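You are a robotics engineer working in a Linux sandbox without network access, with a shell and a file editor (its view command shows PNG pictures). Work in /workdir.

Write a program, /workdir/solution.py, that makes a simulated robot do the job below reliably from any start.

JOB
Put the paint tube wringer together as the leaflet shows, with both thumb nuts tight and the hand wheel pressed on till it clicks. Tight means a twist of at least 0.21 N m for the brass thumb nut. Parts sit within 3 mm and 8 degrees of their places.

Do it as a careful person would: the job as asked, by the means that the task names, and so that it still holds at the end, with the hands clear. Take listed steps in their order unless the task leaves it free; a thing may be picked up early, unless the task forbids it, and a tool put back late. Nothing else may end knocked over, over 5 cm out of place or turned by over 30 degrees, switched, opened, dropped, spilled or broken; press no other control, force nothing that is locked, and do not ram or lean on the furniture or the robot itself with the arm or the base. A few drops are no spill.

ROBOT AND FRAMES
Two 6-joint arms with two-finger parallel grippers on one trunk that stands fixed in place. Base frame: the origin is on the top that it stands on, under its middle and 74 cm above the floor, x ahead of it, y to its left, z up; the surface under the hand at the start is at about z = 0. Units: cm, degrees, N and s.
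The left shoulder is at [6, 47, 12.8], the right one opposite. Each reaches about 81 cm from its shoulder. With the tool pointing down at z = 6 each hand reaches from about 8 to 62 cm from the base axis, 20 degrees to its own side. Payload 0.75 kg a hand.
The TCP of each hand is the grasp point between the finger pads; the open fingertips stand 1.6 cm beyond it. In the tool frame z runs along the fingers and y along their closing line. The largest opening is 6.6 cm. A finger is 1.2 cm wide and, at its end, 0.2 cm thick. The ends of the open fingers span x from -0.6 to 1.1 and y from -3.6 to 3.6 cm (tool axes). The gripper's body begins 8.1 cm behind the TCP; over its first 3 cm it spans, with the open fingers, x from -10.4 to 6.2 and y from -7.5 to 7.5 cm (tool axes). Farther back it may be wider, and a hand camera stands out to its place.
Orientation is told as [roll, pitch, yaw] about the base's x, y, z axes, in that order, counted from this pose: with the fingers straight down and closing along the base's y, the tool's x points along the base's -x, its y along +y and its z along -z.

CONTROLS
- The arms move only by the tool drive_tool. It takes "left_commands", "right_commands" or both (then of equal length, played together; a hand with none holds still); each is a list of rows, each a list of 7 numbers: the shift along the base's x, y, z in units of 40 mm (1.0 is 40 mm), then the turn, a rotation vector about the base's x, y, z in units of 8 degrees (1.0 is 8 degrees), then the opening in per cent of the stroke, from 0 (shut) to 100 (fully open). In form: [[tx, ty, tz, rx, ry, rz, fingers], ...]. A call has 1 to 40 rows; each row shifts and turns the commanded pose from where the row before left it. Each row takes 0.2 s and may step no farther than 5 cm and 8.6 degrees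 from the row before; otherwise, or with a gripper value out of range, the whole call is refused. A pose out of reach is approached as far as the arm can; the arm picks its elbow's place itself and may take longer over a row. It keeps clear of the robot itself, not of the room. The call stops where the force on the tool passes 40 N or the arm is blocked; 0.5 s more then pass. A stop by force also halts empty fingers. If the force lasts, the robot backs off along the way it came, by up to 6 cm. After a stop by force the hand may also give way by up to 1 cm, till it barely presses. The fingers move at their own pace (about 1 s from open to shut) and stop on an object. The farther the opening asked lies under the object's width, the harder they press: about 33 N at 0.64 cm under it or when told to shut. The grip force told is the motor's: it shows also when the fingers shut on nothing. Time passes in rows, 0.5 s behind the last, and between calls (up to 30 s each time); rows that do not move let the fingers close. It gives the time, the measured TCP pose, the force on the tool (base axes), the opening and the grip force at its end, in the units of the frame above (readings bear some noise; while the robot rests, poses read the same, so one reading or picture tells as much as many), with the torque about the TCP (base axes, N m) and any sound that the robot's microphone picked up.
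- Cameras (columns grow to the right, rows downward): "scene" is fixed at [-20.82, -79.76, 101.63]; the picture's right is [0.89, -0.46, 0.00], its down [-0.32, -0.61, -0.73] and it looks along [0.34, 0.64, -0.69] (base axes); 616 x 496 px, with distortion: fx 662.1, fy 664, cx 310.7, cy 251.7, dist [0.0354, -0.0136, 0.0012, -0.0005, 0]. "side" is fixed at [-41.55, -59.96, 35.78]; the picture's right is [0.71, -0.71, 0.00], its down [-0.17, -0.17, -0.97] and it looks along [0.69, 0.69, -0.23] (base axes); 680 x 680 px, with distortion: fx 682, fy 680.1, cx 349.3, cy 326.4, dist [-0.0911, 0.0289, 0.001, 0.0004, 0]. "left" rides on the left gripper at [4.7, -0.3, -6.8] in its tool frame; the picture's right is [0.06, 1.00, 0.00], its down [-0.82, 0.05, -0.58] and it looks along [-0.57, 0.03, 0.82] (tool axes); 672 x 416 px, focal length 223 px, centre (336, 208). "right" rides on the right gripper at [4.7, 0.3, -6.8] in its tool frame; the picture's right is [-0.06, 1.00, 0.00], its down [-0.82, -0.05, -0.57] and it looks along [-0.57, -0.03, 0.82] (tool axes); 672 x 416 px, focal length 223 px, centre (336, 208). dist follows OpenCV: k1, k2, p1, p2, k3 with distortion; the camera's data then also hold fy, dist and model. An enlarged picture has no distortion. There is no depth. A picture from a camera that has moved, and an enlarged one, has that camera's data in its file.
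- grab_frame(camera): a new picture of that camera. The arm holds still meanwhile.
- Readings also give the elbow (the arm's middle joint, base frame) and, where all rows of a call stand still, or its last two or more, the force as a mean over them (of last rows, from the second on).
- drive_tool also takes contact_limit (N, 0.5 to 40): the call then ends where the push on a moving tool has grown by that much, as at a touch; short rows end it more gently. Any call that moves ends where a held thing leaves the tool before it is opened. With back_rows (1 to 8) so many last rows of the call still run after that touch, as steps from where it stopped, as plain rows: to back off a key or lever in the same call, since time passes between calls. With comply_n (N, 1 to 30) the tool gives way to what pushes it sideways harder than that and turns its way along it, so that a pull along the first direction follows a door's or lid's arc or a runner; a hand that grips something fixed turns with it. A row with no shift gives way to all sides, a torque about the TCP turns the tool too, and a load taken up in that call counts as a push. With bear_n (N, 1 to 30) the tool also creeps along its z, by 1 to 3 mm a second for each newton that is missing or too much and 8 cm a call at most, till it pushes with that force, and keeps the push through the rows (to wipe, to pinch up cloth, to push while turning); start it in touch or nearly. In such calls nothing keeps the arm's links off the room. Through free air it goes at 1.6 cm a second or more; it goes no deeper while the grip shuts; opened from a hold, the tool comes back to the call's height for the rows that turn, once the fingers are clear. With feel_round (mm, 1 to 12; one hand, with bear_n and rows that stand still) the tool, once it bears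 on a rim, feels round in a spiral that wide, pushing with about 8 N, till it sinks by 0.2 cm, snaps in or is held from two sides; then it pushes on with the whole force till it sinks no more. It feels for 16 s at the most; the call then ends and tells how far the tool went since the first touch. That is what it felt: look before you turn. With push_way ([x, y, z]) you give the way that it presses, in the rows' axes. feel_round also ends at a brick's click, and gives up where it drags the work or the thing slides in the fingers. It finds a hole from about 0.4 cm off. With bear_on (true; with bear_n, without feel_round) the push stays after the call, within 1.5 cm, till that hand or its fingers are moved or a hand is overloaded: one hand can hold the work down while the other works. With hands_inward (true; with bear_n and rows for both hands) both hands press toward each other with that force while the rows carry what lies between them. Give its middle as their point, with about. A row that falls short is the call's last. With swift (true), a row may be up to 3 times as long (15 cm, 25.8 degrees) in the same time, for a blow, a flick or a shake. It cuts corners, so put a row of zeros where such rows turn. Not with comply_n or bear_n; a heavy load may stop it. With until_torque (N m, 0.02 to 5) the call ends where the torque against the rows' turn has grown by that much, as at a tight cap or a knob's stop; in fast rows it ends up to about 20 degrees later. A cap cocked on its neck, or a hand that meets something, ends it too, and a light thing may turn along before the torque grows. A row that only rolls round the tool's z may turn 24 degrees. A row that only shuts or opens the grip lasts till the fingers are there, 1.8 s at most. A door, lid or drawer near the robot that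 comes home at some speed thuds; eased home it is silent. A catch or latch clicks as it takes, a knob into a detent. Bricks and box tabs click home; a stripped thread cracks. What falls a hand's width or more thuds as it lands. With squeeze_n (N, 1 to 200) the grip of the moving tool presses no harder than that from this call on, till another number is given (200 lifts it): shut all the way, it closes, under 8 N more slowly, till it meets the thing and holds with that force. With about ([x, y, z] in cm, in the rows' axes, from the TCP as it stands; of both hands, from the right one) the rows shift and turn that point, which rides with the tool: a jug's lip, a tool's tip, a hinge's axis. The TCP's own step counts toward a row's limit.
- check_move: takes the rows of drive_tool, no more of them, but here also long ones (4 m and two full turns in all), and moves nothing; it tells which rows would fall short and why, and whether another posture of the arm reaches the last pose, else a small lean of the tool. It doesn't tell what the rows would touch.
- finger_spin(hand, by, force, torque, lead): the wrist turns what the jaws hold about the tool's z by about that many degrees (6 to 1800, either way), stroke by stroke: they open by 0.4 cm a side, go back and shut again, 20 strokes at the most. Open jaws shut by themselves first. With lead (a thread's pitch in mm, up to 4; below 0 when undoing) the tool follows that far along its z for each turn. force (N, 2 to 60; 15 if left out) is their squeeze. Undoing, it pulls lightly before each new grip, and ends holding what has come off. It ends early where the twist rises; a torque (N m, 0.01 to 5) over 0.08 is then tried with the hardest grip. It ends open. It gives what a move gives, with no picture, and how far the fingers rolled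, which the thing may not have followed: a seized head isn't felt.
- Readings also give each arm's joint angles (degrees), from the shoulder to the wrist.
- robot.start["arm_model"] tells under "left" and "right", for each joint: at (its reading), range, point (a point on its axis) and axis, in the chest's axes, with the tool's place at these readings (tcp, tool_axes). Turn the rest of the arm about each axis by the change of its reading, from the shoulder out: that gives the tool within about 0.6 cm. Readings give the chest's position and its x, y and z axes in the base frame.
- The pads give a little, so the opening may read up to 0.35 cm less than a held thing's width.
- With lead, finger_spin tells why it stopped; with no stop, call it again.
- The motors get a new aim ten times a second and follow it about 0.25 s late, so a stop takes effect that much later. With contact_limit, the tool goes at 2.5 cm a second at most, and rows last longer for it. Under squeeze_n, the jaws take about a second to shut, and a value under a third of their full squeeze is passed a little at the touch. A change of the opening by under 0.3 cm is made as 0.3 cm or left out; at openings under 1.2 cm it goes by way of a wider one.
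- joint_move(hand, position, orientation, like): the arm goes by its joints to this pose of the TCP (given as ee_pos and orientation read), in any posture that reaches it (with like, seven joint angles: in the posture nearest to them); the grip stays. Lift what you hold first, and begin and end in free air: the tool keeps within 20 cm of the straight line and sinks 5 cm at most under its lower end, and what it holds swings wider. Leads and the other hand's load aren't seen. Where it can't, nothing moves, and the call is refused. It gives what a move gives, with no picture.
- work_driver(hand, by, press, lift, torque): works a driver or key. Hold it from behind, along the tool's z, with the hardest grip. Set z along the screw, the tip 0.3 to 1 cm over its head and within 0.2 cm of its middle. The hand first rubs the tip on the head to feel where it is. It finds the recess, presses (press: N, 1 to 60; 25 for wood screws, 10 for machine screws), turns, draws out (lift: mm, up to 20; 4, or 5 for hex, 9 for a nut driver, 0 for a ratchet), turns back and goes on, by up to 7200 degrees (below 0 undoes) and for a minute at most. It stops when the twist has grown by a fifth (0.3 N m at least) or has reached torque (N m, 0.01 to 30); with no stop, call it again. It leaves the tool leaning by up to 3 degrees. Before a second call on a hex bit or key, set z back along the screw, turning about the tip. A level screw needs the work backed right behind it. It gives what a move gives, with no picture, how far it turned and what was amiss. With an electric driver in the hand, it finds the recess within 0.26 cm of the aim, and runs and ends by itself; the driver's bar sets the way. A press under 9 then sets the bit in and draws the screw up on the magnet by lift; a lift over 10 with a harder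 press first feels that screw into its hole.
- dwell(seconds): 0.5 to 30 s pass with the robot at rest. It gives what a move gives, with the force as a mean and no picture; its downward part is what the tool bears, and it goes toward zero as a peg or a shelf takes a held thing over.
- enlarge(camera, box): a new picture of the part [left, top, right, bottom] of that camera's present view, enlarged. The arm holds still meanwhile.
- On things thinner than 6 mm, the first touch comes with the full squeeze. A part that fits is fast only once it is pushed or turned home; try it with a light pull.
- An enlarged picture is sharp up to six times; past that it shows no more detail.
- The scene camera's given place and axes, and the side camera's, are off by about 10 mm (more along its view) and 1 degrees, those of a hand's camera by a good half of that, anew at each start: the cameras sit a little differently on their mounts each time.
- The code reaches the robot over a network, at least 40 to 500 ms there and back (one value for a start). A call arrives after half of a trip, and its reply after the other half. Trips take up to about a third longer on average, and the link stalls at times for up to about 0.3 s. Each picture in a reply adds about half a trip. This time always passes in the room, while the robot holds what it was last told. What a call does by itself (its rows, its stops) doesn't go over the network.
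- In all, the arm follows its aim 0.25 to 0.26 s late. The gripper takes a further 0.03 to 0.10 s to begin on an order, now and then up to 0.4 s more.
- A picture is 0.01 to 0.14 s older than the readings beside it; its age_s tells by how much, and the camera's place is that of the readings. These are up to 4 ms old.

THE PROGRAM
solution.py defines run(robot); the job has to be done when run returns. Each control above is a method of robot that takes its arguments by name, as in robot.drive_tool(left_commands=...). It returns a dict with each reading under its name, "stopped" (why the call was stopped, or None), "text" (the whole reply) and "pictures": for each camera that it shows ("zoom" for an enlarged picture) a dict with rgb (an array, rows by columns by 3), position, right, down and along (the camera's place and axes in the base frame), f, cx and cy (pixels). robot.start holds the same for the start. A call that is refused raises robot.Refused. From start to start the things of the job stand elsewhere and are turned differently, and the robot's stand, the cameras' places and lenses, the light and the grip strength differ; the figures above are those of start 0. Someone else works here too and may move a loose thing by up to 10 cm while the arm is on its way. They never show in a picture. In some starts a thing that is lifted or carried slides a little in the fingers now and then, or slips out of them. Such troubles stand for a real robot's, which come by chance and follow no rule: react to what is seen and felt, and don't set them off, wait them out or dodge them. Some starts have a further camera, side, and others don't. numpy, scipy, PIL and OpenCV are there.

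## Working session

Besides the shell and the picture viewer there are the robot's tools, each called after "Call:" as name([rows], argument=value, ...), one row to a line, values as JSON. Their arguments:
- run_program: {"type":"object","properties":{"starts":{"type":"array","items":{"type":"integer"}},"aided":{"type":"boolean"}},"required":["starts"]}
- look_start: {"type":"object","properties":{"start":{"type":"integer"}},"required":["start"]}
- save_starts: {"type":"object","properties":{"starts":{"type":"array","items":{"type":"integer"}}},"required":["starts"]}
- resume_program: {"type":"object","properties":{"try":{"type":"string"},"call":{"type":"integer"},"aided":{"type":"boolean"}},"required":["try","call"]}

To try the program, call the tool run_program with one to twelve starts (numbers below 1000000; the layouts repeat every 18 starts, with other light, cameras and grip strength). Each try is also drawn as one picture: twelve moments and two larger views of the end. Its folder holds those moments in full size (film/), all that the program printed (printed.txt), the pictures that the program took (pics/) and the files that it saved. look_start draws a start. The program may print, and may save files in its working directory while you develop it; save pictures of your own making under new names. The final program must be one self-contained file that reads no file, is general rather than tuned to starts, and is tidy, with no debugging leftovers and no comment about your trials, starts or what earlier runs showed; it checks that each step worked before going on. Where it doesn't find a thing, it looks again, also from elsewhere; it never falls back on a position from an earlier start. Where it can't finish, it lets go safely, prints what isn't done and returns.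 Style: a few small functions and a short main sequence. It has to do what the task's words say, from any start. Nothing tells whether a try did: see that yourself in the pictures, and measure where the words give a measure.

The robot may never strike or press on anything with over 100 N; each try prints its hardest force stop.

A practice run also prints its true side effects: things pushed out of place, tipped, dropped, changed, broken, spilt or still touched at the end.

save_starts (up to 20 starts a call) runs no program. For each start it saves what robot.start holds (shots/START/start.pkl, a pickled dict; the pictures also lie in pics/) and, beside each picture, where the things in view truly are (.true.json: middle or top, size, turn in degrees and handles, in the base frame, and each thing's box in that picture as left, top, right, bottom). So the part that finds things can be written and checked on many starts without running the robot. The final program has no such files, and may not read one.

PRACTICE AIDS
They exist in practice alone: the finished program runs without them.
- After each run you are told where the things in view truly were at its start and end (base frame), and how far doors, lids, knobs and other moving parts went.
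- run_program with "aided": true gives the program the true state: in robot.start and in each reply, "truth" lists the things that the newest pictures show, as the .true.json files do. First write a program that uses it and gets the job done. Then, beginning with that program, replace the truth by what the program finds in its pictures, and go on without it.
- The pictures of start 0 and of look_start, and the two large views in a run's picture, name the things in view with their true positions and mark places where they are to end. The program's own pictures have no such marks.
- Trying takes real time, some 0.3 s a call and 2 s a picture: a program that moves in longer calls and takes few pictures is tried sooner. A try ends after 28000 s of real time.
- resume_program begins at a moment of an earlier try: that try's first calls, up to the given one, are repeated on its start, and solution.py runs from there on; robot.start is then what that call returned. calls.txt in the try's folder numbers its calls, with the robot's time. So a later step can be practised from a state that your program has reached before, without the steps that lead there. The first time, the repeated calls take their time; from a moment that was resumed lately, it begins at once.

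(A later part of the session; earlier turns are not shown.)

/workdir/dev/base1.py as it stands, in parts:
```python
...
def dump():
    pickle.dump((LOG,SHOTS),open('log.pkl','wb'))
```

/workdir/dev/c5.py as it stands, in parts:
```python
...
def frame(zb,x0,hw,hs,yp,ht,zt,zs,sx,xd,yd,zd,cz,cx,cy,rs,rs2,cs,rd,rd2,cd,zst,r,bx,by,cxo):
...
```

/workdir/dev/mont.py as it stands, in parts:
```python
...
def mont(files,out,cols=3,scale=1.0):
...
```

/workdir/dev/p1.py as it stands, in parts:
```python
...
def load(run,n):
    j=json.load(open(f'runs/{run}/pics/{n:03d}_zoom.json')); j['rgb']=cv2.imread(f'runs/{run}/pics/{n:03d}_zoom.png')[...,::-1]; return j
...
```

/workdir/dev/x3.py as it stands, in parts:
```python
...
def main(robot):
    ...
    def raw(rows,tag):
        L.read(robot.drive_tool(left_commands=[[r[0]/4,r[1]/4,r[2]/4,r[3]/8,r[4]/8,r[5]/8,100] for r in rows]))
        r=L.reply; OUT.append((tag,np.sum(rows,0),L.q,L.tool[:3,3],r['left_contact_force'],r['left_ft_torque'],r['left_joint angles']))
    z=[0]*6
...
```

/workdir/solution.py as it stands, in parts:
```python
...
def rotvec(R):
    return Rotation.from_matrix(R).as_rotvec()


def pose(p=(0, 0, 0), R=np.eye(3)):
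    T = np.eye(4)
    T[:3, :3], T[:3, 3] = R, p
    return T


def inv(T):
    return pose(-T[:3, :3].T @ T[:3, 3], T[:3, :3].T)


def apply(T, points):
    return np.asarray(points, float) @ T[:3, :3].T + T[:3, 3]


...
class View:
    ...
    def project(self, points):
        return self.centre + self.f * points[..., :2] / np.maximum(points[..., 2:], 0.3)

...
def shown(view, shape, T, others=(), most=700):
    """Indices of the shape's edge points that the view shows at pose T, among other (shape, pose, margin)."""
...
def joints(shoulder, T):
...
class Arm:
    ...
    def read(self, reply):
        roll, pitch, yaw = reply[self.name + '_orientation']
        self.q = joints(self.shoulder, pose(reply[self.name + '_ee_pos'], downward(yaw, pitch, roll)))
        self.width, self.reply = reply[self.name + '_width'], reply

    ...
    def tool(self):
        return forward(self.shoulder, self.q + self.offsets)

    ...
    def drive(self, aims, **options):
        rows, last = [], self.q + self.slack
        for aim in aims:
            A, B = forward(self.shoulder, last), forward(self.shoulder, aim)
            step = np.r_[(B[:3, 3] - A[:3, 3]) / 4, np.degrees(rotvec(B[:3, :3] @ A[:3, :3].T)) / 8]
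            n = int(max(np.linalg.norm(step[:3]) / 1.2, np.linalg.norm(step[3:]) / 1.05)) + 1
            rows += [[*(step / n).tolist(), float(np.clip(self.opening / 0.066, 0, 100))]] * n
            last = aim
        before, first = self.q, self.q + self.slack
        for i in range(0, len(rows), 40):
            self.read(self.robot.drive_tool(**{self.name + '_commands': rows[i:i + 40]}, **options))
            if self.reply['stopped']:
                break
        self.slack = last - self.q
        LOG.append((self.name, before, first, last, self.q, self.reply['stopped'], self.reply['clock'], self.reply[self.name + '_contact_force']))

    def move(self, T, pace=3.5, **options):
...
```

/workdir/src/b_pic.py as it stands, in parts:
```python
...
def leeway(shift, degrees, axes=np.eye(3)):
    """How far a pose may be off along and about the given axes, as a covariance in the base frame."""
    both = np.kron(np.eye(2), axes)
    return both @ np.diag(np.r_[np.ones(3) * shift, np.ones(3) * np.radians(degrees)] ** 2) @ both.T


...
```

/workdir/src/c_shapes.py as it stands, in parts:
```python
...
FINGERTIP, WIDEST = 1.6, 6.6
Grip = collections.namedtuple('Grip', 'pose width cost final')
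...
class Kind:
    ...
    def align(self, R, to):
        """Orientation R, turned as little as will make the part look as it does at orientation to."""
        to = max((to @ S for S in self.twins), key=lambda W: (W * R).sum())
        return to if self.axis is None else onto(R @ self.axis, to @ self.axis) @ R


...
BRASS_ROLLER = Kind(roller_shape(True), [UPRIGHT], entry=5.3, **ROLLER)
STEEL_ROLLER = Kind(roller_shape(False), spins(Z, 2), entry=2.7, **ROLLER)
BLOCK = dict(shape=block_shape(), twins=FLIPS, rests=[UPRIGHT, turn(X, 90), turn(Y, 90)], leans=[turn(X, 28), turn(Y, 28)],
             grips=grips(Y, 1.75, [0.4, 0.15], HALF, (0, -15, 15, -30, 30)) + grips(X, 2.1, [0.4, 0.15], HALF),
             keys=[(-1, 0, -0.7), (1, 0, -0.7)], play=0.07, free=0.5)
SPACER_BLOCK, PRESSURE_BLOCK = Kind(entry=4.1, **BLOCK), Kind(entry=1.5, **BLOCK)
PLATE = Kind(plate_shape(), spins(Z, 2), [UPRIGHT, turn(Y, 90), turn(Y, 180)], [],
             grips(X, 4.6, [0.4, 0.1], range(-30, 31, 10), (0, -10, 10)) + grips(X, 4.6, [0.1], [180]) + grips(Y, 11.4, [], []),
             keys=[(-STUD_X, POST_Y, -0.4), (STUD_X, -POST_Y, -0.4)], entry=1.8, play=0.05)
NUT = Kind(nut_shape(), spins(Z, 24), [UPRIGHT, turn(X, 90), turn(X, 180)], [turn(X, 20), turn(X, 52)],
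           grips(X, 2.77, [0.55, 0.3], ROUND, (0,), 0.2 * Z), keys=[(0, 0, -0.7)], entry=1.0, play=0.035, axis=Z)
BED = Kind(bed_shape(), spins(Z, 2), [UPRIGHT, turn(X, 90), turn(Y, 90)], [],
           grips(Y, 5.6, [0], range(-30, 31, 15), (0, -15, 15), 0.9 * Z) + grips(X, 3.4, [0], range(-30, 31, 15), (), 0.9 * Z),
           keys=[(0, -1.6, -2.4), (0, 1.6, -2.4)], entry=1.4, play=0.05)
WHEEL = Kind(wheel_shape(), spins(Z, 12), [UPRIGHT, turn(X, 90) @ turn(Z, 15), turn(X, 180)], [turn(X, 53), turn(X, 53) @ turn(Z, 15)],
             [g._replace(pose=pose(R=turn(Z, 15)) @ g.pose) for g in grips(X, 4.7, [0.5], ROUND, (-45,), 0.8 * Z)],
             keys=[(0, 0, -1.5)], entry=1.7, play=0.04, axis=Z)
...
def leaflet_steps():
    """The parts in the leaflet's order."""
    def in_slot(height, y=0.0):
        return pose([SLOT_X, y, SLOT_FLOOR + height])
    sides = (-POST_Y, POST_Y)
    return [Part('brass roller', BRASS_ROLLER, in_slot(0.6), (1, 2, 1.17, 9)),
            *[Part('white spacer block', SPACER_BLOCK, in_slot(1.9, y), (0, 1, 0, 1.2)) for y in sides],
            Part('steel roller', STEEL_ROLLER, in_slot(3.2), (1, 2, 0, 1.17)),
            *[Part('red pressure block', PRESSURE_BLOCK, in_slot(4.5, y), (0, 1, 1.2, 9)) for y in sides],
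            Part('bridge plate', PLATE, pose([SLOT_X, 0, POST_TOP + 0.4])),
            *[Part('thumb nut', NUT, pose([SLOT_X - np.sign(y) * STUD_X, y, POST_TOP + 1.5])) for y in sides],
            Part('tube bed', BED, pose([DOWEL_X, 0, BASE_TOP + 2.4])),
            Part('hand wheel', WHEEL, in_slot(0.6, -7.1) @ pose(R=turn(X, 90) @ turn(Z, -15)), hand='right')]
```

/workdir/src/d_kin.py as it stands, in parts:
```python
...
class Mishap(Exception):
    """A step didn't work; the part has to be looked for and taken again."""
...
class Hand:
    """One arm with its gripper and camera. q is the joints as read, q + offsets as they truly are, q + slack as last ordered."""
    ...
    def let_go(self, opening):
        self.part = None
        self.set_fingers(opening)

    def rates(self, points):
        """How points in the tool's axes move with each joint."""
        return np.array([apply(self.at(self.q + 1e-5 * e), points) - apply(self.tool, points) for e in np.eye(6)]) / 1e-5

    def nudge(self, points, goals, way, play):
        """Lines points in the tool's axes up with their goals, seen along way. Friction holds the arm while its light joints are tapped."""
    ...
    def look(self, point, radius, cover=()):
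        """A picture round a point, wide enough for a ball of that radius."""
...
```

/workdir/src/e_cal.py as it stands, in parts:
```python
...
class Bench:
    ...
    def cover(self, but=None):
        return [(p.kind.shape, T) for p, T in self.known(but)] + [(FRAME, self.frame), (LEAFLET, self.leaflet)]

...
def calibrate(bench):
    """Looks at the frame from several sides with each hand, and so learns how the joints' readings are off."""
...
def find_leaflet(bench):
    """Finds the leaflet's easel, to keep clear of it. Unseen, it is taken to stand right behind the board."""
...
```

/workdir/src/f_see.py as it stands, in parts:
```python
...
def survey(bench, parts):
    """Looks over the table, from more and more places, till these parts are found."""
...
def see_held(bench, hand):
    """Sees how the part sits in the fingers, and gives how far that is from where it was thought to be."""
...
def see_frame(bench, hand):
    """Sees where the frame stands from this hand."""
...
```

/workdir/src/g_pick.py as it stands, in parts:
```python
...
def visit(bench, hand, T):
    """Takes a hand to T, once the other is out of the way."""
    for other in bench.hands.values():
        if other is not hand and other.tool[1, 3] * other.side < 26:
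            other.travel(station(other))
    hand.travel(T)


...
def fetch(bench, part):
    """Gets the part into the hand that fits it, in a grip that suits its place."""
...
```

```bash
cd /workdir && cat src/e_cal.py src/f_see.py src/g_pick.py
```

```text
# ---------------------------------------------------------------- the bench

def hand_points(opening):
    """Points over the hand's skin in the tool's axes, and how much room each should have."""
    def skin(x, y, z, step):
        return box(*[np.linspace(a, b, int((b - a) / step) + 2) for a, b in (x, y, z)])
    depth = np.array([0, 0.4, 0.9, 1.6, 2.4, 3.4, 4.6, 6, 7.5])
    sections = [box(np.array([-1, 0, 1]) * min(0.6 + 0.32 * d, 2.6), s * (opening / 2 + np.array([0.08 * d, 0.2 + 0.44 * d])), (FINGERTIP - d,))
                for d in depth for s in (1, -1)]
    body = np.vstack([skin((-2.6, 2.6), (-7.5, 7.5), (-10.3, -7.6), 1.5), skin((3, 6.2), (-1, 1), (-8.6, -6.7), 1.5),
                      skin((-11, -4), (-2.6, 2.6), (-13.7, -9.6), 2), skin((-3.5, 3.5), (-3.5, 3.5), (-23, -11), 4)])
    return np.vstack(sections + [body]), np.r_[np.repeat(0.25 + 0.12 * depth, 12), np.full(len(body), 2.0)]


class Bench:
    """The robot's hands and what is known of the things before them."""

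    def __init__(self, robot):
        self.hands = {'left': Hand(robot, 'left', 1), 'right': Hand(robot, 'right', -1)}
        self.parts, self.frame, self.leaflet = leaflet_steps(), None, None

    def known(self, but=None):
        return [(p, self.frame @ p.place if p.fitted else p.pose) for p in self.parts if p is not but and (p.fitted or p.pose is not None)]

    def cover(self, but=None):
        return [(p.kind.shape, T) for p, T in self.known(but)] + [(FRAME, self.frame), (LEAFLET, self.leaflet)]

    def floor(self, point):
        """The height of the flat top under a point."""
        x, y, _ = apply(inv(self.frame), point)
        return BASE_TOP if abs(x) < 6.4 and abs(y) < 7.5 else BOARD_TOP if abs(x - 4) < 12 and abs(y) < 31 else 0.0

    def lying(self, kind, point, R):
        return pose([point[0], point[1], self.floor(point) + kind.height(R)], R)

    def obstacles(self, but=None):
        """Boxes, as the poses of their middles and half their sizes. The table and the board come first."""
        F = self.frame
        boxes = [(pose(-5 * Z), (200, 200, 5)), (F @ pose([4, 0, 0]), (12, 31, BOARD_TOP)),
                 (F, (6.5, 7.5, BASE_TOP)), (F @ pose([DOWEL_X, 0, 0]), (0.4, 2, 3.4)), (F @ pose([10, -24, 0]), (0.6, 0.6, 2.6)),
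                 *[(F @ pose([SLOT_X, y, 0]), (2.2, 0.6, STUD_TOP)) for y in (-POST_Y, POST_Y)],
                 (self.leaflet @ pose([-4.6, 0, 13.2], turn(Y, 20)), (0.5, 21.5, 14.5)),
                 *[(pose(R=turn(Z, a)), (4.9, 2.9, 5.5)) for a in (0, 60, 120)], (pose([-1, 0, 0]), (4, 3.3, 40)),
                 *[(pose(hand.shoulder), (8, 8, 13)) for hand in self.hands.values()],
                 *[(T, abs(p.kind.shape.corners).max(0)) for p, T in self.known(but)]]
        return np.array([inv(T) for T, _ in boxes]), np.array([half for _, half in boxes])


def distances(points, obstacles):
    """How far each point is from the nearest of the obstacles."""
    into, half = obstacles
    outside = abs(points @ into[:, :3, :3].transpose(0, 2, 1) + into[:, None, :3, 3]) - half[:, None]
    return (np.linalg.norm(outside.clip(0), axis=2) + outside.max(2).clip(max=0)).min(0)


# ---------------------------------------------------------------- getting to know the robot

def station(hand, y=32, x=26):
    return pose([x, y * hand.side, 31], downward(-90 * hand.side))


def find_fingers(view, shape, tool):
    """The pose at which the dark fingers really show, given the pose at which they should."""
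    image, best = np.log(view.smooth(1.4).mean(2)), (-9, tool)
    shifts = np.mgrid[-72:73:2, -72:73:2].reshape(2, -1).T
    for stretch in np.arange(-0.24, 0.24, 0.011):
        T = pose(stretch * (tool[:3, 3] - view.eye)) @ tool
        index = shown(view, shape, T)
        index = index[shape.facing(apply(inv(T), view.eye))[1][index] & (shape.points[index, 2] > 0.2)]
        uv, across, _ = trace(view, shape, T, index)
        outward = view.project(apply(T, (shape.points + 0.01 * (shape.n1 + shape.n2))[index])) - uv
        across *= 3 * np.sign((outward * across).sum(1, keepdims=True))
        score = (sample(image, uv + across + shifts[:, None]) - sample(image, uv - across + shifts[:, None])).clip(-0.3, 0.3).mean(1)
        if score.max() > best[0]:
            depth = (T[:3, 3] - view.eye) @ view.camera[:3, 2] + 1
            best = score.max(), pose(view.camera[:3, :2] @ shifts[score.argmax()] * depth / view.f) @ T
    return fit(view, shape, best[1], leeway(1, 0.4), (10, 6, 4, 3), tool)


def learn_mount(hand):
    """Sees where the camera sits, by the fingers in its picture."""
    for y in (32, 24, 38):
        hand.travel(station(hand, y))
        view = hand.look(apply(hand.tool, Z), 4.2)
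        view.cover = []
        agrees, T = find_fingers(view, fingers_shape(round(hand.width, 2)), hand.tool)
        if agrees > 0.7:
            hand.mount = inv(T) @ view.camera
            return
    raise Mishap(f'the {hand.name} camera does not show the fingers clearly')


def find_frame(bench):
    hand = bench.hands['left']
    for y in (32, 18, 4, 40):
        hand.travel(station(hand, y))
        view = hand.look(apply(hand.tool, [-20, 0, 31]), 22)
        guesses = [pose([x, y - d, 0], R) for x in range(12, 45, 8) for d in range(4, 45, 8) for R in spins(Z, 36)]
        agrees, T = search(view, FRAME, guesses, leeway((5.5, 5.5, 1.5), (3, 3, 8)), keep=10)
        if agrees > 0.5:
            bench.frame = pose([*T[:2, 3], 0], onto(T[:3, 2], Z) @ T[:3, :3])
            return
    raise Mishap('the frame is not to be seen')


def learn_joints(bench, sightings):
    """Finds the joints' offsets and the frame's pose from (hand, its joints, its tool's pose in the frame's axes)."""
    def take(v):
        bench.frame = pose([v[0], v[1], 0], about(2, v[2]))
        bench.hands['left'].offsets, bench.hands['right'].offsets = v[3:9], v[9:]
        misses = [twist(inv(hand.at(q)) @ bench.frame @ T) / np.repeat([0.1, 0.004], 3) for hand, q, T in sightings]
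        return np.concatenate([*misses, v[3:] / 0.03])
    take(least_squares(take, np.r_[bench.frame[:2, 3], rotvec(bench.frame[:3, :3])[2], np.zeros(12)], loss='soft_l1', f_scale=2).x)


def calibrate(bench):
    """Looks at the frame from several sides with each hand, and so learns how the joints' readings are off."""
    for hand in bench.hands.values():
        learn_mount(hand)
    find_frame(bench)
    sightings = []
    for hand, yaws in zip(bench.hands.values(), [(-90, -10, 60, -150, -50, 25), (90, 20, 140, 55, 115)]):
        seen = len(sightings)
        for yaw in yaws:
            aside = turn(Z, yaw) @ [-3, 0, 0] if hand.side > 0 else [-4, -11, 0]
            hand.travel(pose(bench.frame[:3, 3] + aside + [0, 0, CRUISE], downward(yaw)))
            view = hand.look(apply(bench.frame, 3 * Z), 12)
            guesses = [bench.frame @ pose(z * Z, turn(Z, a)) for a in range(-8, 9, 4) for z in (-1.5, 0, 1.5)]
            agrees, T = search(view, FRAME, guesses, leeway((4, 4, 1.5), 4))
            if agrees > 0.62:
                sightings.append((hand, hand.q, inv(T) @ hand.tool))
                learn_joints(bench, sightings)
            if len(sightings) - seen == (4 if hand.side > 0 else 3):
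                break
        if len(sightings) - seen < 2:
            raise Mishap(f'the {hand.name} camera does not show the frame clearly')
        hand.travel(station(hand))


def find_leaflet(bench):
    """Finds the leaflet's easel, to keep clear of it. Unseen, it is taken to stand right behind the board."""
    hand = bench.hands['right']
    for y in (-6, -14):
        hand.travel(pose([22, y, 24], downward()))
        view = hand.look(apply(hand.tool, Z), 99)
        guesses = [bench.frame @ pose([x, d, 0], turn(Z, a)) for x in range(26, 39, 3) for d in range(-18, 13, 5) for a in range(-12, 13, 4)]
        agrees, bench.leaflet = search(view, LEAFLET, guesses, leeway((2.5, 3, 0.3), (0.5, 0.5, 3)))
        if agrees > 0.45:
            return
    bench.leaflet = bench.frame @ pose([27, -5, 0])


# ---------------------------------------------------------------- finding the parts

FLAT, LEANING = leeway((1, 1, 0.35), (1.5, 1.5, 10)), leeway((1, 1, 0.4), 14)


def widened(doubt, distance):
    return doubt + np.diag([distance ** 2, distance ** 2, 0, 0, 0, 0])


def spots(bench, view, part, lies):
    """Places where a wide view seems to show the part, the likeliest first."""
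    kind, bare = part.kind, copy.copy(view)
    bare.cover = []
    grid = box(range(1, 56, 7), range(-42, 43, 7), (1,))
    guesses = [bench.lying(kind, p, R) for p in grid[bare.shows(grid)] for R in kind.headings(lies)]
    ranked, scale = rank(bare, kind.shape, guesses, widened(FLAT, 4))
    chosen = []
    for _, T in ranked:
        if len(chosen) < 8 and all(np.linalg.norm(T[:3, 3] - C[:3, 3]) > 2 for C in chosen):
            if view.shows(apply(T, kind.shape.corners[::3])).mean() > 0.7:
                chosen.append(T)
    fits = sorted((fit(view, kind.shape, T, FLAT, (4 * scale, 3, 2.5)) for T in chosen), key=lambda r: -r[0])
    return [T[:3, 3] for agrees, T in fits if agrees > 0.38 and part.looks_right(view, T)][:3]


def inspect(bench, hand, part, spot, reach=1.2):
    """Looks closely at a spot. If the part lies there, however it may be turned, its pose is noted."""
    kind = part.kind
    view = hand.look(spot, kind.shape.radius + reach, bench.cover(part))
    found = [search(view, kind.shape, [bench.lying(kind, spot, R) for R in kind.headings(lies)], widened(doubt, reach))
             for lies, doubt in ((kind.rests, FLAT), (kind.leans + kind.rests[:1], LEANING))]
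    agrees, T = found[found[1][0] > found[0][0] + 0.03]
    taken = any(np.linalg.norm(T[:3, 3] - U[:3, 3]) < 1.2 for _, U in bench.known(part))
    part.pose = T if agrees > 0.5 and part.looks_right(view, T) and not taken else None
    return part.pose is not None


def survey(bench, parts):
    """Looks over the table, from more and more places, till these parts are found."""
    left, right = bench.hands.values()
    first = [(right, 14, 26), (right, 30, 26), (left, 32, 26), (left, 14, 26)]
    again = [(hand, y, x) for y, x in ((20, 18), (6, 30), (36, 22), (24, 36)) for hand in (right, left)]
    for n, (hand, y, x) in enumerate(first + again):
        missing = [part for part in parts if part.pose is None]
        if not missing:
            return
        visit(bench, hand, station(hand, y, x))
        view = hand.look(apply(hand.tool, [-6, 0, 31]), 18)
        for part in missing:
            view.cover[1:] = bench.cover(part)
            lies = part.kind.rests[:1] if n < len(first) else part.kind.rests + part.kind.leans
            any(inspect(bench, hand, part, spot) for spot in spots(bench, view, part, lies))


def see_held(bench, hand):
    """Sees how the part sits in the fingers, and gives how far that is from where it was thought to be."""
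    kind, tool, before = hand.part.kind, hand.tool, hand.held
    view = hand.look(apply(tool, before[:3, 3]), kind.shape.radius + 0.6)
    doubt = leeway((0.5, 0.15, 0.5), (2, 8, 2 if kind.axis is None else 6), tool[:3, :3])
    for sizes in ([0], [0, -1, 1], [0, -1, 1, -2, 2, -3, 3]):
        guesses = [tool @ pose(before[:3, 3] + [0, 0, 0.3 * z], turn(Y, 10 * a) @ before[:3, :3]) for z in sizes for a in sizes]
        agrees, T = search(view, kind.shape, guesses, doubt * (1 + max(sizes)))
        if agrees > 0.62:
            break
    if agrees < 0.4:
        raise Mishap('it does not show in the fingers')
    hand.held = inv(tool) @ T
    return np.linalg.norm(apply(hand.held, kind.keys) - apply(before, kind.keys), axis=1).max()


def see_frame(bench, hand):
    """Sees where the frame stands from this hand."""
    cover = [(p.kind.shape, T) for p, T in bench.known()] + ([(hand.part.kind.shape, hand.tool @ hand.held)] if hand.part else [])
    view = hand.look(apply(bench.frame, [SLOT_X, 0, 6]), 9, cover)
    agrees, T = search(view, FRAME, [bench.frame], leeway((0.8, 0.8, 0.3), 1))
    if agrees < 0.5:
        guesses = [bench.frame @ pose([x, y, 0], turn(Z, a)) for x in (-6, 0, 6) for y in (-6, 0, 6) for a in range(-30, 31, 5)]
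        agrees, T = search(view, FRAME, guesses, leeway((4, 4, 0.3), (1, 1, 4)))
    if agrees < 0.45:
        raise Mishap('the frame does not show where it stood')
    bench.frame = T


# ---------------------------------------------------------------- picking up and setting down

GAP, STANDOFF = 0.5, 6.5  # room beside each finger, and how far back the hand looks before it takes something


def visit(bench, hand, T):
    """Takes a hand to T, once the other is out of the way."""
    for other in bench.hands.values():
        if other is not hand and other.tool[1, 3] * other.side < 26:
            other.travel(station(other))
    hand.travel(T)


def strain(hand, T, opening, obstacles, fingers=True):
    """How awkward it is for the hand to stand at T; infinite where it can't."""
    tilt = between(T[:3, 2], -Z)
    if tilt > 52 or not hand.reaches(T):
        return np.inf
    points, wanted = hand_points(opening)
    room = (distances(apply(T, points), obstacles) / wanted)[(wanted > 1.5) | fingers].min()
    q = hand.solve(T)
    return np.inf if room < 0.3 else tilt / 30 + (q[5] / 2.5) ** 2 + (q[2] < 0.6) + 4 * max(0, 1 - room)


def fitting_strain(bench, hand, part, grip):
    if hand.name != part.hand or not grip.final:
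        return np.inf
    T = bench.frame @ part.place @ grip.pose
    return strain(hand, T, grip.width + GAP, bench.obstacles(part), fingers=False) if hand.reaches(backed(T, -2)) else np.inf


def ways_to_take(bench, part, T):
    """Each way to take the part lying at T, the best first: (cost, whether it can be fitted so, hand, grip, the part's pose for it)."""
    obstacles, ways = bench.obstacles(part), []
    for hand, grip in itertools.product(bench.hands.values(), part.kind.grips):
        later = None
        for P in [T @ pose(R=S) for S in part.kind.twins]:
            now = strain(hand, P @ grip.pose, min(grip.width + 2 * GAP, WIDEST), obstacles)
            if now < np.inf:
                later = later or fitting_strain(bench, hand, part, grip)
                ways.append((now + grip.cost + min(later, 20), later < np.inf, hand, grip, P))
    return sorted(ways, key=lambda way: way[0])


def free_spots(bench, part):
    """Flat places with room round them, the best for passing from hand to hand first."""
    into, half = bench.obstacles(part)
    grid, ring = box(range(8, 45, 2), range(-30, 25, 2), (0,)), lathe([(0, part.kind.shape.radius + 1)], sides=12)
    grid = np.array([p + Z * bench.floor(p) for p in grid if len({bench.floor(p + r) for r in ring}) == 1])
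    room = distances(grid + Z, (into[2:], half[2:])) - part.kind.shape.radius
    far = np.max([np.linalg.norm(grid - hand.shoulder, axis=1) for hand in bench.hands.values()], axis=0)
    order = np.argsort(far.clip(55) - 1.5 * room.clip(max=5))
    return grid[order[room[order] > 1.5]]


def way_to_set_down(bench, hand, part, grip, rest):
    """A tool pose at which a part in this grip can be left lying as rest, and be taken from there to good purpose."""
    kind, obstacles = part.kind, bench.obstacles(part)
    down = rest @ grip.pose[:3, 2]
    spare = np.clip(between(down, -Z) - 36, 0, 24) * (kind.shape.radius < 3)  # a small part may be left leaning, to settle
    if between(down, -Z) - spare > 52:
        return None
    leaning = turn(unit(np.cross(down, -Z) + 1e-12), spare) @ rest
    for spot in free_spots(bench, part)[:40:3]:
        options = [(strain(hand, bench.lying(kind, spot, H @ leaning) @ grip.pose, min(grip.width + 2 * GAP, WIDEST), obstacles), H) for H in spins(Z, 12)]
        for cost, H in sorted(options, key=lambda option: option[0])[:8]:
            if cost < np.inf:
                ways = ways_to_take(bench, part, bench.lying(kind, spot, H @ rest))
                if ways and ways[0][0] < (6 if rest is kind.rests[0] else 99):
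                    return bench.lying(kind, spot, H @ leaning)
    return None


def plan(bench, part):
    """The hand and grip to take the part with, the part's pose for that grip, and where to set it down (None if it can be fitted)."""
    ways = ways_to_take(bench, part, part.pose)
    if ways and ways[0][1]:
        return *ways[0][2:], None
    for rest in part.kind.rests:
        tried = set()
        for _, _, hand, grip, P in ways:
            if (hand, id(grip)) not in tried and len(tried) < 6 and between(rest @ grip.pose[:3, 2], -Z) < 76:
                tried.add((hand, id(grip)))
                T = way_to_set_down(bench, hand, part, grip, rest)
                if T is not None:
                    return hand, grip, P, T
    raise Mishap('no hand can take it as it lies')


def approach(bench, part):
    """Brings a hand over the part, looking again till it lies where the plan has it."""
    for _ in range(4):
        hand, grip, P, later = plan(bench, part)
        hand.opening = min(grip.width + 2 * GAP, WIDEST)
        visit(bench, hand, backed(P @ grip.pose, STANDOFF))
        spot = part.pose[:3, 3]
        if not (inspect(bench, hand, part, spot) or inspect(bench, hand, part, spot, 4)):
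            raise Mishap('it is not where it was')
        seen = pose(part.pose[:3, 3], part.kind.align(P[:3, :3], part.pose[:3, :3]))
        change = twist(inv(P) @ seen)
        if np.linalg.norm(change[:3]) < 1.5 and np.linalg.norm(change[3:]) < 0.15:
            return hand, grip, seen, later
    raise Mishap('it keeps lying elsewhere')


def take(bench, part):
    """Picks the part up. Gives the hand, and the part's pose for setting it down if it can't be fitted from this grip."""
    hand, grip, P, later = approach(bench, part)
    kind, T = part.kind, P @ grip.pose
    above = FINGERTIP - apply(inv(grip.pose), kind.shape.corners)[:, 2].min() + 0.5
    hand.move(backed(T, above), pace=2)
    view = hand.look(P[:3, 3], kind.shape.radius + 1, bench.cover(part))
    agrees, seen = search(view, kind.shape, [part.pose], leeway((0.4, 0.4, 0.15), 1.5))
    if agrees < 0.4:
        raise Mishap('it has moved')
    T = pose(seen[:3, 3] - P[:3, 3]) @ T
    if np.linalg.norm((inv(T) @ hand.tool)[:2, 3]) > 0.2:
        hand.nudge([Z], apply(T, [Z]), T[:3, 2], 0.12)
    hand.move(T, pace=1.2)
    hand.set_fingers(0)
    hand.held, part.pose = inv(hand.tool) @ pose(seen[:3, 3], P[:3, :3]), None
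    hand.held[1, 3] = inv(grip.pose)[1, 3]
    if not -0.5 < hand.width - grip.width < 0.4:
        part.pose = seen
        raise Mishap('the fingers did not close on it')
    hand.part, hand.grip = part, grip
    hand.move(pose(4 * Z) @ hand.tool, pace=2)
    see_held(bench, hand)
    return hand, later


def set_down(bench, hand, P):
    """Leaves the held part at pose P."""
    part = hand.part
    R = P[:3, :3] @ hand.grip.pose[:3, :3]
    hand.travel(pose(3 * Z) @ P @ hand.grip.pose)
    see_held(bench, hand)
    T = bench.lying(part.kind, P[:3, 3], R @ hand.held[:3, :3]) @ inv(hand.held)
    hand.move(pose(0.05 * Z) @ T, pace=1.2)
    part.pose = hand.tool @ hand.held
    hand.let_go(min(hand.width + 2 * GAP, WIDEST))
    hand.move(backed(hand.tool, STANDOFF), pace=2)
    inspect(bench, hand, part, part.pose[:3, 3])


def fetch(bench, part):
    """Gets the part into the hand that fits it, in a grip that suits its place."""
    for _ in range(5):
        survey(bench, [part])
        if part.pose is None:
            raise Mishap('it is not to be seen')
        hand, later = take(bench, part)
        if later is None:
            return hand
        set_down(bench, hand, later)
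    raise Mishap('it could not be brought into a fitting grip')
```

```bash
cd /workdir && cat dev/lib.py dev/t.py dev/x5.py dev/mont.py; cat runs/014_start0/calls.txt | head -30; ls runs/014_start0 pics start0/pics; cat start0/pics/000_scene.true.json 2>/dev/null | head -80
```

```text
import sys,glob,pickle,json,time
sys.path.insert(0,'/workdir/dev')
LOG=[]
for _f in sorted(glob.glob('/workdir/src/[a-y]_*.py')): exec(compile(open(_f).read(),_f,'exec'))
from mont import mont
np.set_printoptions(precision=2,suppress=True,linewidth=250)
def draw(view,items,scale=1,im=None,text=None):
    if im is None: im=cv2.resize(view.rgb[...,::-1],None,fx=scale,fy=scale,interpolation=cv2.INTER_CUBIC)
    for k,(shape,T) in enumerate(items):
        idx=shown(view,shape,T,most=5000)
        for u in view.project(apply(T,shape.points[idx])):
            u=(u+.5)*scale-.5
            cv2.circle(im,(int(round(u[0]*8)),int(round(u[1]*8))),6,[(255,0,255),(0,0,255),(255,128,0),(0,200,255)][k%4],-1,cv2.LINE_AA,3)
    if text: cv2.putText(im,text,(4,22),0,0.8,(0,255,255),2)
    return im
def campose(s):
    R=np.c_[s['right'],s['down'],s['along']]; u,_,v=np.linalg.svd(R)
    return pose(s['position'],u@v)
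ST=[1,3,4,6,7,8,9,10,14,17]
def shots(st): return pickle.load(open(f'/workdir/runs/012_start{st}/log.pkl','rb'))[1]
def truth(st):
    T={}
    for f in sorted(glob.glob(f'/workdir/shots/{st}/pics/*.true.json')):
        for t in json.load(open(f))['things']:
            T[(t['name'],tuple(t['centre']))]=t
    return list(T.values())
t0=__import__('time').time()
from lib import *
print('load',time.time()-t0)
class Fake:
    def __init__(s,st): s.start=pickle.load(open(f'/workdir/shots/{st}/start.pkl','rb'))
def setup(st):
    b=Bench(Fake(st)); tr=truth(st); g=lambda n:[t for t in tr if t['name']==n]
    b.frame=pose([*g('wringer frame')[0]['centre'][:2],0]); l=g('wringer leaflet')[0]; b.leaflet=pose([*l['centre'][:2],0],turn(Z,l['yaw']+90))
    for p in b.parts:
        c=[t for t in tr if t['name'].endswith(p.name) and not t.get('used')]
        if not c: continue
        t=c[0]; t['used']=1; R=turn(Z,t['yaw']+90)
        if 'roller' in p.name or 'plate' in p.name: R=np.eye(3)
        elif 'wheel' in p.name: R=R@turn(X,t['tilt'])@turn(Z,15)
        elif t['tilt']: R=R@turn(X,t['tilt'])
        p.pose=pose(t['centre'],R)
    return b
if __name__=='__main__':
  for st in map(int,sys.argv[1:]):
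    b=setup(st); o=[]
    for p in b.parts:
        t=time.time(); s=p.name.split()[-2][:3]+':'
        for k in range(3):
            if p.pose is None: s+='?'; break
            try: h,g,P,later=plan(b,p)
            except Mishap as e: s+='FAIL'; break
            T=P@g.pose; s+=f'{h.name[0]}{between(T[:3,2],-Z):.0f}'
            if later is None: break
            s+=f'>({later[0,3]:.0f},{later[1,3]:.0f})'; r=max(p.kind.rests,key=lambda r:r[2]@later[2,:3]); p.pose=b.lying(p.kind,later[:3,3],onto(later[:3,:3]@r[2],Z)@later[:3,:3])
        p.fitted=True; t=time.time()-t; o.append(s+(f'[{t:.0f}s]' if t>1.5 else ''))
    print(st,' '.join(o))
import pickle
LOG=[]; SHOTS=[]; OUT=[]
def run(robot):
    try: main(robot)
    finally: pickle.dump((LOG,SHOTS,OUT),open('log.pkl','wb'))
def main(robot):
    L,R=Arm(robot,'left'),Arm(robot,'right')
    def shot(cam,p,h):
        c=robot.start['pictures'][cam]; v=np.array([c['right'],c['down'],c['along']])@(np.array(p)-c['position']); u=np.array([c['cx'],c['cy']])+c['f']*v[:2]/v[2]; r=c['f']*h/v[2]
        u=np.clip(u,r,np.array(c['rgb'].shape[1::-1])-r); SHOTS.append(dict(robot.enlarge(camera=cam,box=[int(x) for x in (*(u-r),*(u+r))])['pictures']['zoom'],T=R.tool))
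    L.move(pose([26,34,28],downward(-60)))
    for yaw,pitch in ((-45,0),(45,0),(135,0),(45,-60)):
        R.move(pose([22,-14,20],downward(yaw,pitch))); shot('side',apply(R.tool,[0,0,-10]),15)
    shot('side',[0,0,12],15); shot('scene',[0,0,8],14)
    print(open('/workdir/dev/t.py').read()[:20])
import sys,cv2,numpy as np
def mont(files,out,cols=3,scale=1.0):
    ims=[cv2.imread(f) if isinstance(f,str) else f for f in files]
    h=max(i.shape[0] for i in ims); w=max(i.shape[1] for i in ims)
    o=[]
    for f,i in zip(files,ims):
        c=np.zeros((h,w,3),np.uint8); c[:i.shape[0],:i.shape[1]]=i
        if isinstance(f,str): cv2.putText(c,f.split('/')[-1][:-4],(4,16),0,0.55,(0,255,255),2)
        o.append(c)
    while len(o)%cols: o.append(np.zeros((h,w,3),np.uint8))
    m=np.vstack([np.hstack(o[i:i+cols]) for i in range(0,len(o),cols)])
    if scale!=1: m=cv2.resize(m,None,fx=scale,fy=scale,interpolation=cv2.INTER_AREA)
    cv2.imwrite(out,m)
if __name__=='__main__':
    mont(sys.argv[4:],sys.argv[1],int(sys.argv[2]),float(sys.argv[3]))
1 3.2 s drive_tool
2 5.8 s drive_tool
3 5.9 s enlarge
4 9.6 s drive_tool
5 9.7 s enlarge
6 13.3 s drive_tool
7 13.4 s enlarge
8 19.3 s drive_tool
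9 19.4 s enlarge
10 19.6 s enlarge
11 19.7 s enlarge
pics:

runs/014_start0:
calls.txt
film
film.png
log.pkl
pics
printed.txt
solution.py

start0/pics:
000_left.json
000_left.png
000_right.json
000_right.png
000_scene.json
000_scene.png
000_side.json
000_side.png
```

View /workdir/start0/pics/000_scene.png

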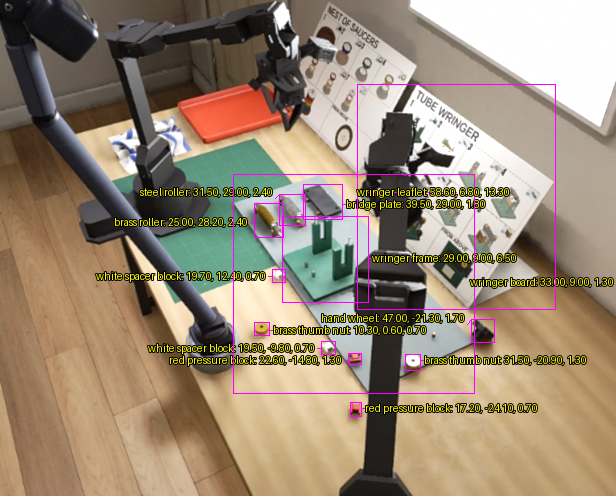

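```bash
cd /workdir && sed -i 's/ + grips(Y, 11.4, \[\], \[\])//' src/c_shapes.py && sed -i 's/^def hand_points(opening):/@functools.cache\ndef hand_points(opening):/' src/e_cal.py && cat > src/h_fit.py <<'EOF'
# ---------------------------------------------------------------- fitting the parts

def way_in(bench, part):
    return bench.frame[:3, 1] if part.kind is WHEEL else -bench.frame[:3, 2]


def goal(bench, hand, short=0.0):
    """The tool's pose with the held part this far short of its place."""
    home = bench.frame @ hand.part.place
    R = hand.part.kind.align(home[:3, :3] @ hand.grip.pose[:3, :3] @ hand.held[:3, :3], home[:3, :3])
    return pose(home[:3, 3] - short * way_in(bench, hand.part), R) @ inv(hand.held)


def shortfall(bench, hand):
    """How far the held part still has to go."""
    return apply(inv(bench.frame @ hand.part.place) @ hand.tool @ hand.held, 0 * Z) @ (bench.frame @ hand.part.place)[:3, :3].T @ -way_in(bench, hand.part)


def line_up(bench, hand):
    """Brings the held part just short of where it meets the frame, and in line with its place."""
    kind = hand.part.kind
    for short in (0.5, 0.5):
        hand.move(goal(bench, hand, kind.entry + short), pace=1.2)
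        see_held(bench, hand)
        see_frame(bench, hand)
        hand.nudge(apply(hand.held, kind.keys), apply(goal(bench, hand) @ hand.held, kind.keys), way_in(bench, hand.part), kind.play)
        break


def sink(hand, depth):
    """Lowers the tool by the shoulder alone, which keeps it in line better than a move of all joints."""
    start, e = hand.q, np.eye(6)[1]
    rate = -hand.rates([0 * Z])[1, 0, 2]
    hand.drive([start + e * (LAG[1] + k * depth / rate) for k in (0.1, 0.4, 0.7, 1)])


def engage(bench, hand):
    """Gets the held part started on its way in."""
    kind = hand.part.kind
    for attempt in range(4):
        line_up(bench, hand)
        inside = kind.entry - 0.6
        for extra in (0, 0.5):
            if shortfall(bench, hand) > inside + 0.25:
                sink(hand, shortfall(bench, hand) - inside + extra)
        see_held(bench, hand)
        if shortfall(bench, hand) < inside + 0.25:
            return
    raise Mishap('it will not go in')


def lower(bench, hand):
    kind = hand.part.kind
    hand.move(goal(bench, hand, kind.free), pace=0.8, free=False)
    if shortfall(bench, hand) > kind.free + 0.3:
        hand.move(goal(bench, hand, kind.free - 0.6), pace=0.8, free=False)


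def tighten(bench, hand):
    for _ in range(8):
        hand.read(hand.robot.finger_spin(hand=hand.name, by=1800, force=15, torque=0.26, lead=1.0))
        print(hand.reply['text'][:300])
        if hand.reply['stopped']:
            break
    hand.slack = 0 * LAG


def press(bench, hand):
    pass


def withdraw(hand, way):
    hand.let_go(min(hand.grip.width + GAP, WIDEST))
    hand.move(pose(-4 * way) @ hand.tool, pace=1.2, free=False)


def check(bench, hand, part):
    """Looks whether the part sits in its place."""
    see_frame(bench, hand)
    home = bench.frame @ part.place
    view = hand.look(home[:3, 3], part.kind.shape.radius + 1.5, bench.cover(part))
    agrees, T = search(view, part.kind.shape, [home], leeway(0.3, 3))
    part.fitted = True


def fit_part(bench, hand):
    part, way = hand.part, way_in(bench, hand.part)
    visit(bench, hand, goal(bench, hand, part.kind.entry + 2.5))
    see_held(bench, hand)
    see_frame(bench, hand)
    engage(bench, hand)
    {NUT: tighten, WHEEL: press}.get(part.kind, lower)(bench, hand)
    withdraw(hand, -hand.tool[:3, 2] * -1)
    check(bench, hand, part)


EOF
cat > src/m_main.py <<'EOF'
# ---------------------------------------------------------------- the job

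def prepare(bench):
    calibrate(bench)
    find_leaflet(bench)
    survey(bench, bench.parts)


def assemble(bench, part):
    fit_part(bench, fetch(bench, part))


def run(robot):
    bench = Bench(robot)
    prepare(bench)
    for part in bench.parts:
        assemble(bench, part)
EOF
cat > src/z_dev.py <<'EOF'


# ================================================================ development wrapper
import json, os, pickle, sys, time, traceback
np.set_printoptions(precision=2, suppress=True, linewidth=250)
CFG = json.load(open('/workdir/dev/cfg.json'))
DEV = dict(calls=0, clock=0.0, depth=0, pic=0, truth=[], bench=None, t0=time.time())
os.makedirs('ov', exist_ok=True)
LOGF = open('log.txt', 'w', buffering=1)


def log(*a):
    print(f"{DEV['calls']:4d} {DEV['clock']:6.1f} " + ' ' * DEV['depth'] + ' '.join(str(x) for x in a), file=LOGF)


class Spy:
    def __init__(self, robot):
        self._r, self.start, self.Refused = robot, robot.start, robot.Refused

    def __getattr__(self, name):
        def call(**k):
            r = getattr(self._r, name)(**k)
            DEV['calls'] += 1
            DEV['clock'] = r.get('clock', DEV['clock'])
            if r.get('truth'):
                DEV['truth'] = r['truth']
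            if name != 'enlarge':
                h = k.get('hand') or ('left' if 'left_commands' in k else 'right')
                rows = k.get(h + '_commands', [])
                opts = {a: b for a, b in k.items() if not a.endswith('_commands')}
                said = [l for l in r['text'].split('\n') if not l.startswith(('left_', 'right_', 'chest', 'clock', 'truth'))]
                log('.', name[:6], h[0], len(rows), opts or '', np.array(r[h + '_ee_pos']), 'w', r[h + '_width'], 'F', np.array(r[h + '_contact_force']), 'tq', r[h + '_ft_torque'], r['stopped'] or '', ' | '.join(said)[:400])
            return r
        return call


def _draw(view, shape, T, text):
    im = np.ascontiguousarray(view.rgb[..., ::-1]).copy()
    for u in view.project(apply(T, shape.points[shown(view, shape, T, most=500)])):
        cv2.circle(im, (int(round(u[0] * 8)), int(round(u[1] * 8))), 6, (255, 0, 255), -1, cv2.LINE_AA, 3)
    cv2.putText(im, text, (4, 22), 0, 0.7, (0, 255, 255), 2)
    DEV['pic'] += 1
    cv2.imwrite(f"ov/{DEV['calls']:04d}_{DEV['pic']:03d}.jpg", im, [1, 88])


def _name(shape):
    for n, k in list(globals().items()):
        if k is shape or isinstance(k, Kind) and k.shape is shape:
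            return n.split('_')[-1] if 'BLOCK' in n else n.split('_')[0]
    return '?'


def _near(T, name):
    key = dict(BLOCK='block', BRASS='brass roller', STEEL='steel roller').get(name, name.lower())
    tr = DEV['truth']
    tr = tr.get('things', []) if isinstance(tr, dict) else tr
    c = [t for t in tr if key in t['name'] and 'centre' in t]
    if not c:
        return ''
    t = min(c, key=lambda t: np.linalg.norm(np.array(t['centre']) - T[:3, 3]))
    return f"true {t['centre']} yaw {t.get('yaw')} tilt {t.get('tilt')}"


_search = search
def search(view, shape, guesses, doubt, keep=6):
    a, T = _search(view, shape, guesses, doubt, keep)
    n = _name(shape)
    log('see', n, f'{a:.2f}', T[:3, 3], 'rot', np.degrees(rotvec(T[:3, :3])).round(1), _near(T, n), f"#{DEV['pic'] + 1}")
    _draw(view, shape, T, f"{DEV['calls']} {n} {a:.2f}")
    return a, T


def _show(x):
    if isinstance(x, Hand): return x.name
    if isinstance(x, Part): return x.name
    if isinstance(x, Bench): return ''
    if isinstance(x, Grip): return f'grip(w{x.width} z{x.pose[:3, 2]} p{x.pose[:3, 3]} {x.final})'
    if isinstance(x, np.ndarray) and x.shape == (4, 4): return f'{x[:3, 3]}'
    if isinstance(x, (tuple, list)): return '(' + ','.join(_show(y) for y in x[:11]) + ')'
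    if isinstance(x, float): return f'{x:.2f}'
    return str(x)


def _wrap(name):
    f = globals()[name]
    def g(*a, **k):
        log('>', name, *[_show(x) for x in a])
        DEV['depth'] += 1
        t = time.process_time()
        try:
            r = f(*a, **k)
        except Mishap as e:
            DEV['depth'] -= 1
            log('!', name, e)
            raise
        DEV['depth'] -= 1
        if r is not None or time.process_time() - t > 2:
            log('<', name, _show(r), f'cpu {time.process_time() - t:.1f}')
        return r
    globals()[name] = g


for _n in CFG['trace'].split():
    if _n in globals():
        _wrap(_n)

_nudge = Hand.nudge
def _nudged(self, points, goals, way, play):
    flat = np.eye(3) - np.outer(way, way)
    before, n = (goals - apply(self.tool, points)) @ flat, DEV['calls']
    _nudge(self, points, goals, way, play)
    log('nudge', before.ravel(), '->', ((goals - apply(self.tool, points)) @ flat).ravel(), DEV['calls'] - n, 'calls')
Hand.nudge = _nudged

_KINDS = [BRASS_ROLLER, STEEL_ROLLER, SPACER_BLOCK, PRESSURE_BLOCK, PLATE, NUT, BED, WHEEL]
def checkpoint(bench, tag):
    hands = {n: {k: (bench.parts.index(v) if isinstance(v, Part) else tuple(v) if isinstance(v, Grip) else v) for k, v in vars(h).items() if k not in ('robot', 'reply')} for n, h in bench.hands.items()}
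    state = dict(hands=hands, parts=[{k: v for k, v in vars(p).items() if k not in ('kind', 'place', 'tint', 'hand')} for p in bench.parts], bench={k: v for k, v in vars(bench).items() if k not in ('hands', 'parts', 'robot')})
    pickle.dump(state, open(f"ck_{DEV['calls']}.pkl", 'wb'))
    log('CHECKPOINT', tag)


def restore(robot, path):
    state = pickle.load(open(path, 'rb'))
    DEV['calls'] = int(path.split('_')[-1][:-4])
    bench = Bench.__new__(Bench)
    vars(bench).update(state['bench'])
    bench.parts, bench.hands = leaflet_steps(), {}
    for p, s in zip(bench.parts, state['parts']):
        vars(p).update(s)
    for n, s in state['hands'].items():
        h = bench.hands[n] = Hand.__new__(Hand)
        vars(h).update(s, robot=robot, reply=robot.start)
        h.part = None if h.part is None else bench.parts[h.part]
        h.grip = h.grip and Grip(*h.grip)
    return bench


class Halt(BaseException):
    pass


_assemble, _fit_part, _run = assemble, fit_part, run
def assemble(bench, part):
    DEV['bench'] = bench
    if part.fitted:
        return
    checkpoint(bench, 'before ' + part.name)
    if bench.parts.index(part) >= CFG.get('stop', 99):
        raise Halt
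    _assemble(bench, part)


def fit_part(bench, hand):
    checkpoint(bench, 'holding ' + hand.part.name)
    _fit_part(bench, hand)


def run(robot):
    global Bench, prepare
    robot = Spy(robot)
    try:
        if CFG.get('resume'):
            bench = restore(robot, CFG['resume'])
            if CFG.get('script'):
                exec(open(CFG['script']).read(), dict(globals(), bench=bench, robot=robot))
                return
            for hand in bench.hands.values():
                if hand.part:
                    fit_part(bench, hand)
            Bench, prepare = (lambda robot: bench), (lambda bench: None)
        _run(robot)
    except Halt:
        pass
    except Exception:
        log(traceback.format_exc())
        print(traceback.format_exc()[-400:])
    log('END real', round(time.time() - DEV['t0']))
EOF
cat > dev/mk.py <<'EOF'
import sys,json,glob
cfg=dict(trace='calibrate learn_mount find_frame find_leaflet survey inspect see_held see_frame plan approach take set_down fetch line_up sink engage lower tighten press withdraw check shortfall recover put_aside locate')
for a in sys.argv[1:]:
    k,v=a.split('=',1)
    if k=='resume': v='/workdir/runs/'+v
    if k=='script': v='/workdir/dev/'+v
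    cfg[k]=int(v) if v.isdigit() else v
json.dump(cfg,open('/workdir/dev/cfg.json','w'))
src=''.join(open(f).read() for f in sorted(glob.glob('/workdir/src/[a-z]_*.py')))
compile(src,'solution','exec'); open('/workdir/solution.py','w').write(src)
EOF
cat > dev/ov.py <<'EOF'
# usage: ov.py run cols scale ids...   (ids: picture numbers or a-b)
import sys,glob,cv2
sys.path.insert(0,'/workdir/dev')
from mont import mont
run,cols,scale=sys.argv[1],int(sys.argv[2]),float(sys.argv[3]); fs=[]
for a in sys.argv[4:]:
    lo,hi=(a.split('-')*2)[:2]
    for i in range(int(lo),int(hi)+1): fs+=glob.glob(f'/workdir/runs/{run}/ov/*_{i:03d}.jpg')
mont([cv2.imread(f) for f in fs],'/workdir/v/a.png',cols,scale)
EOF
python3 dev/mk.py stop=3 && python3 -c "
import os; os.chdir('/tmp'); exec(open('/workdir/solution.py').read())"
```

```text
(no output)
```

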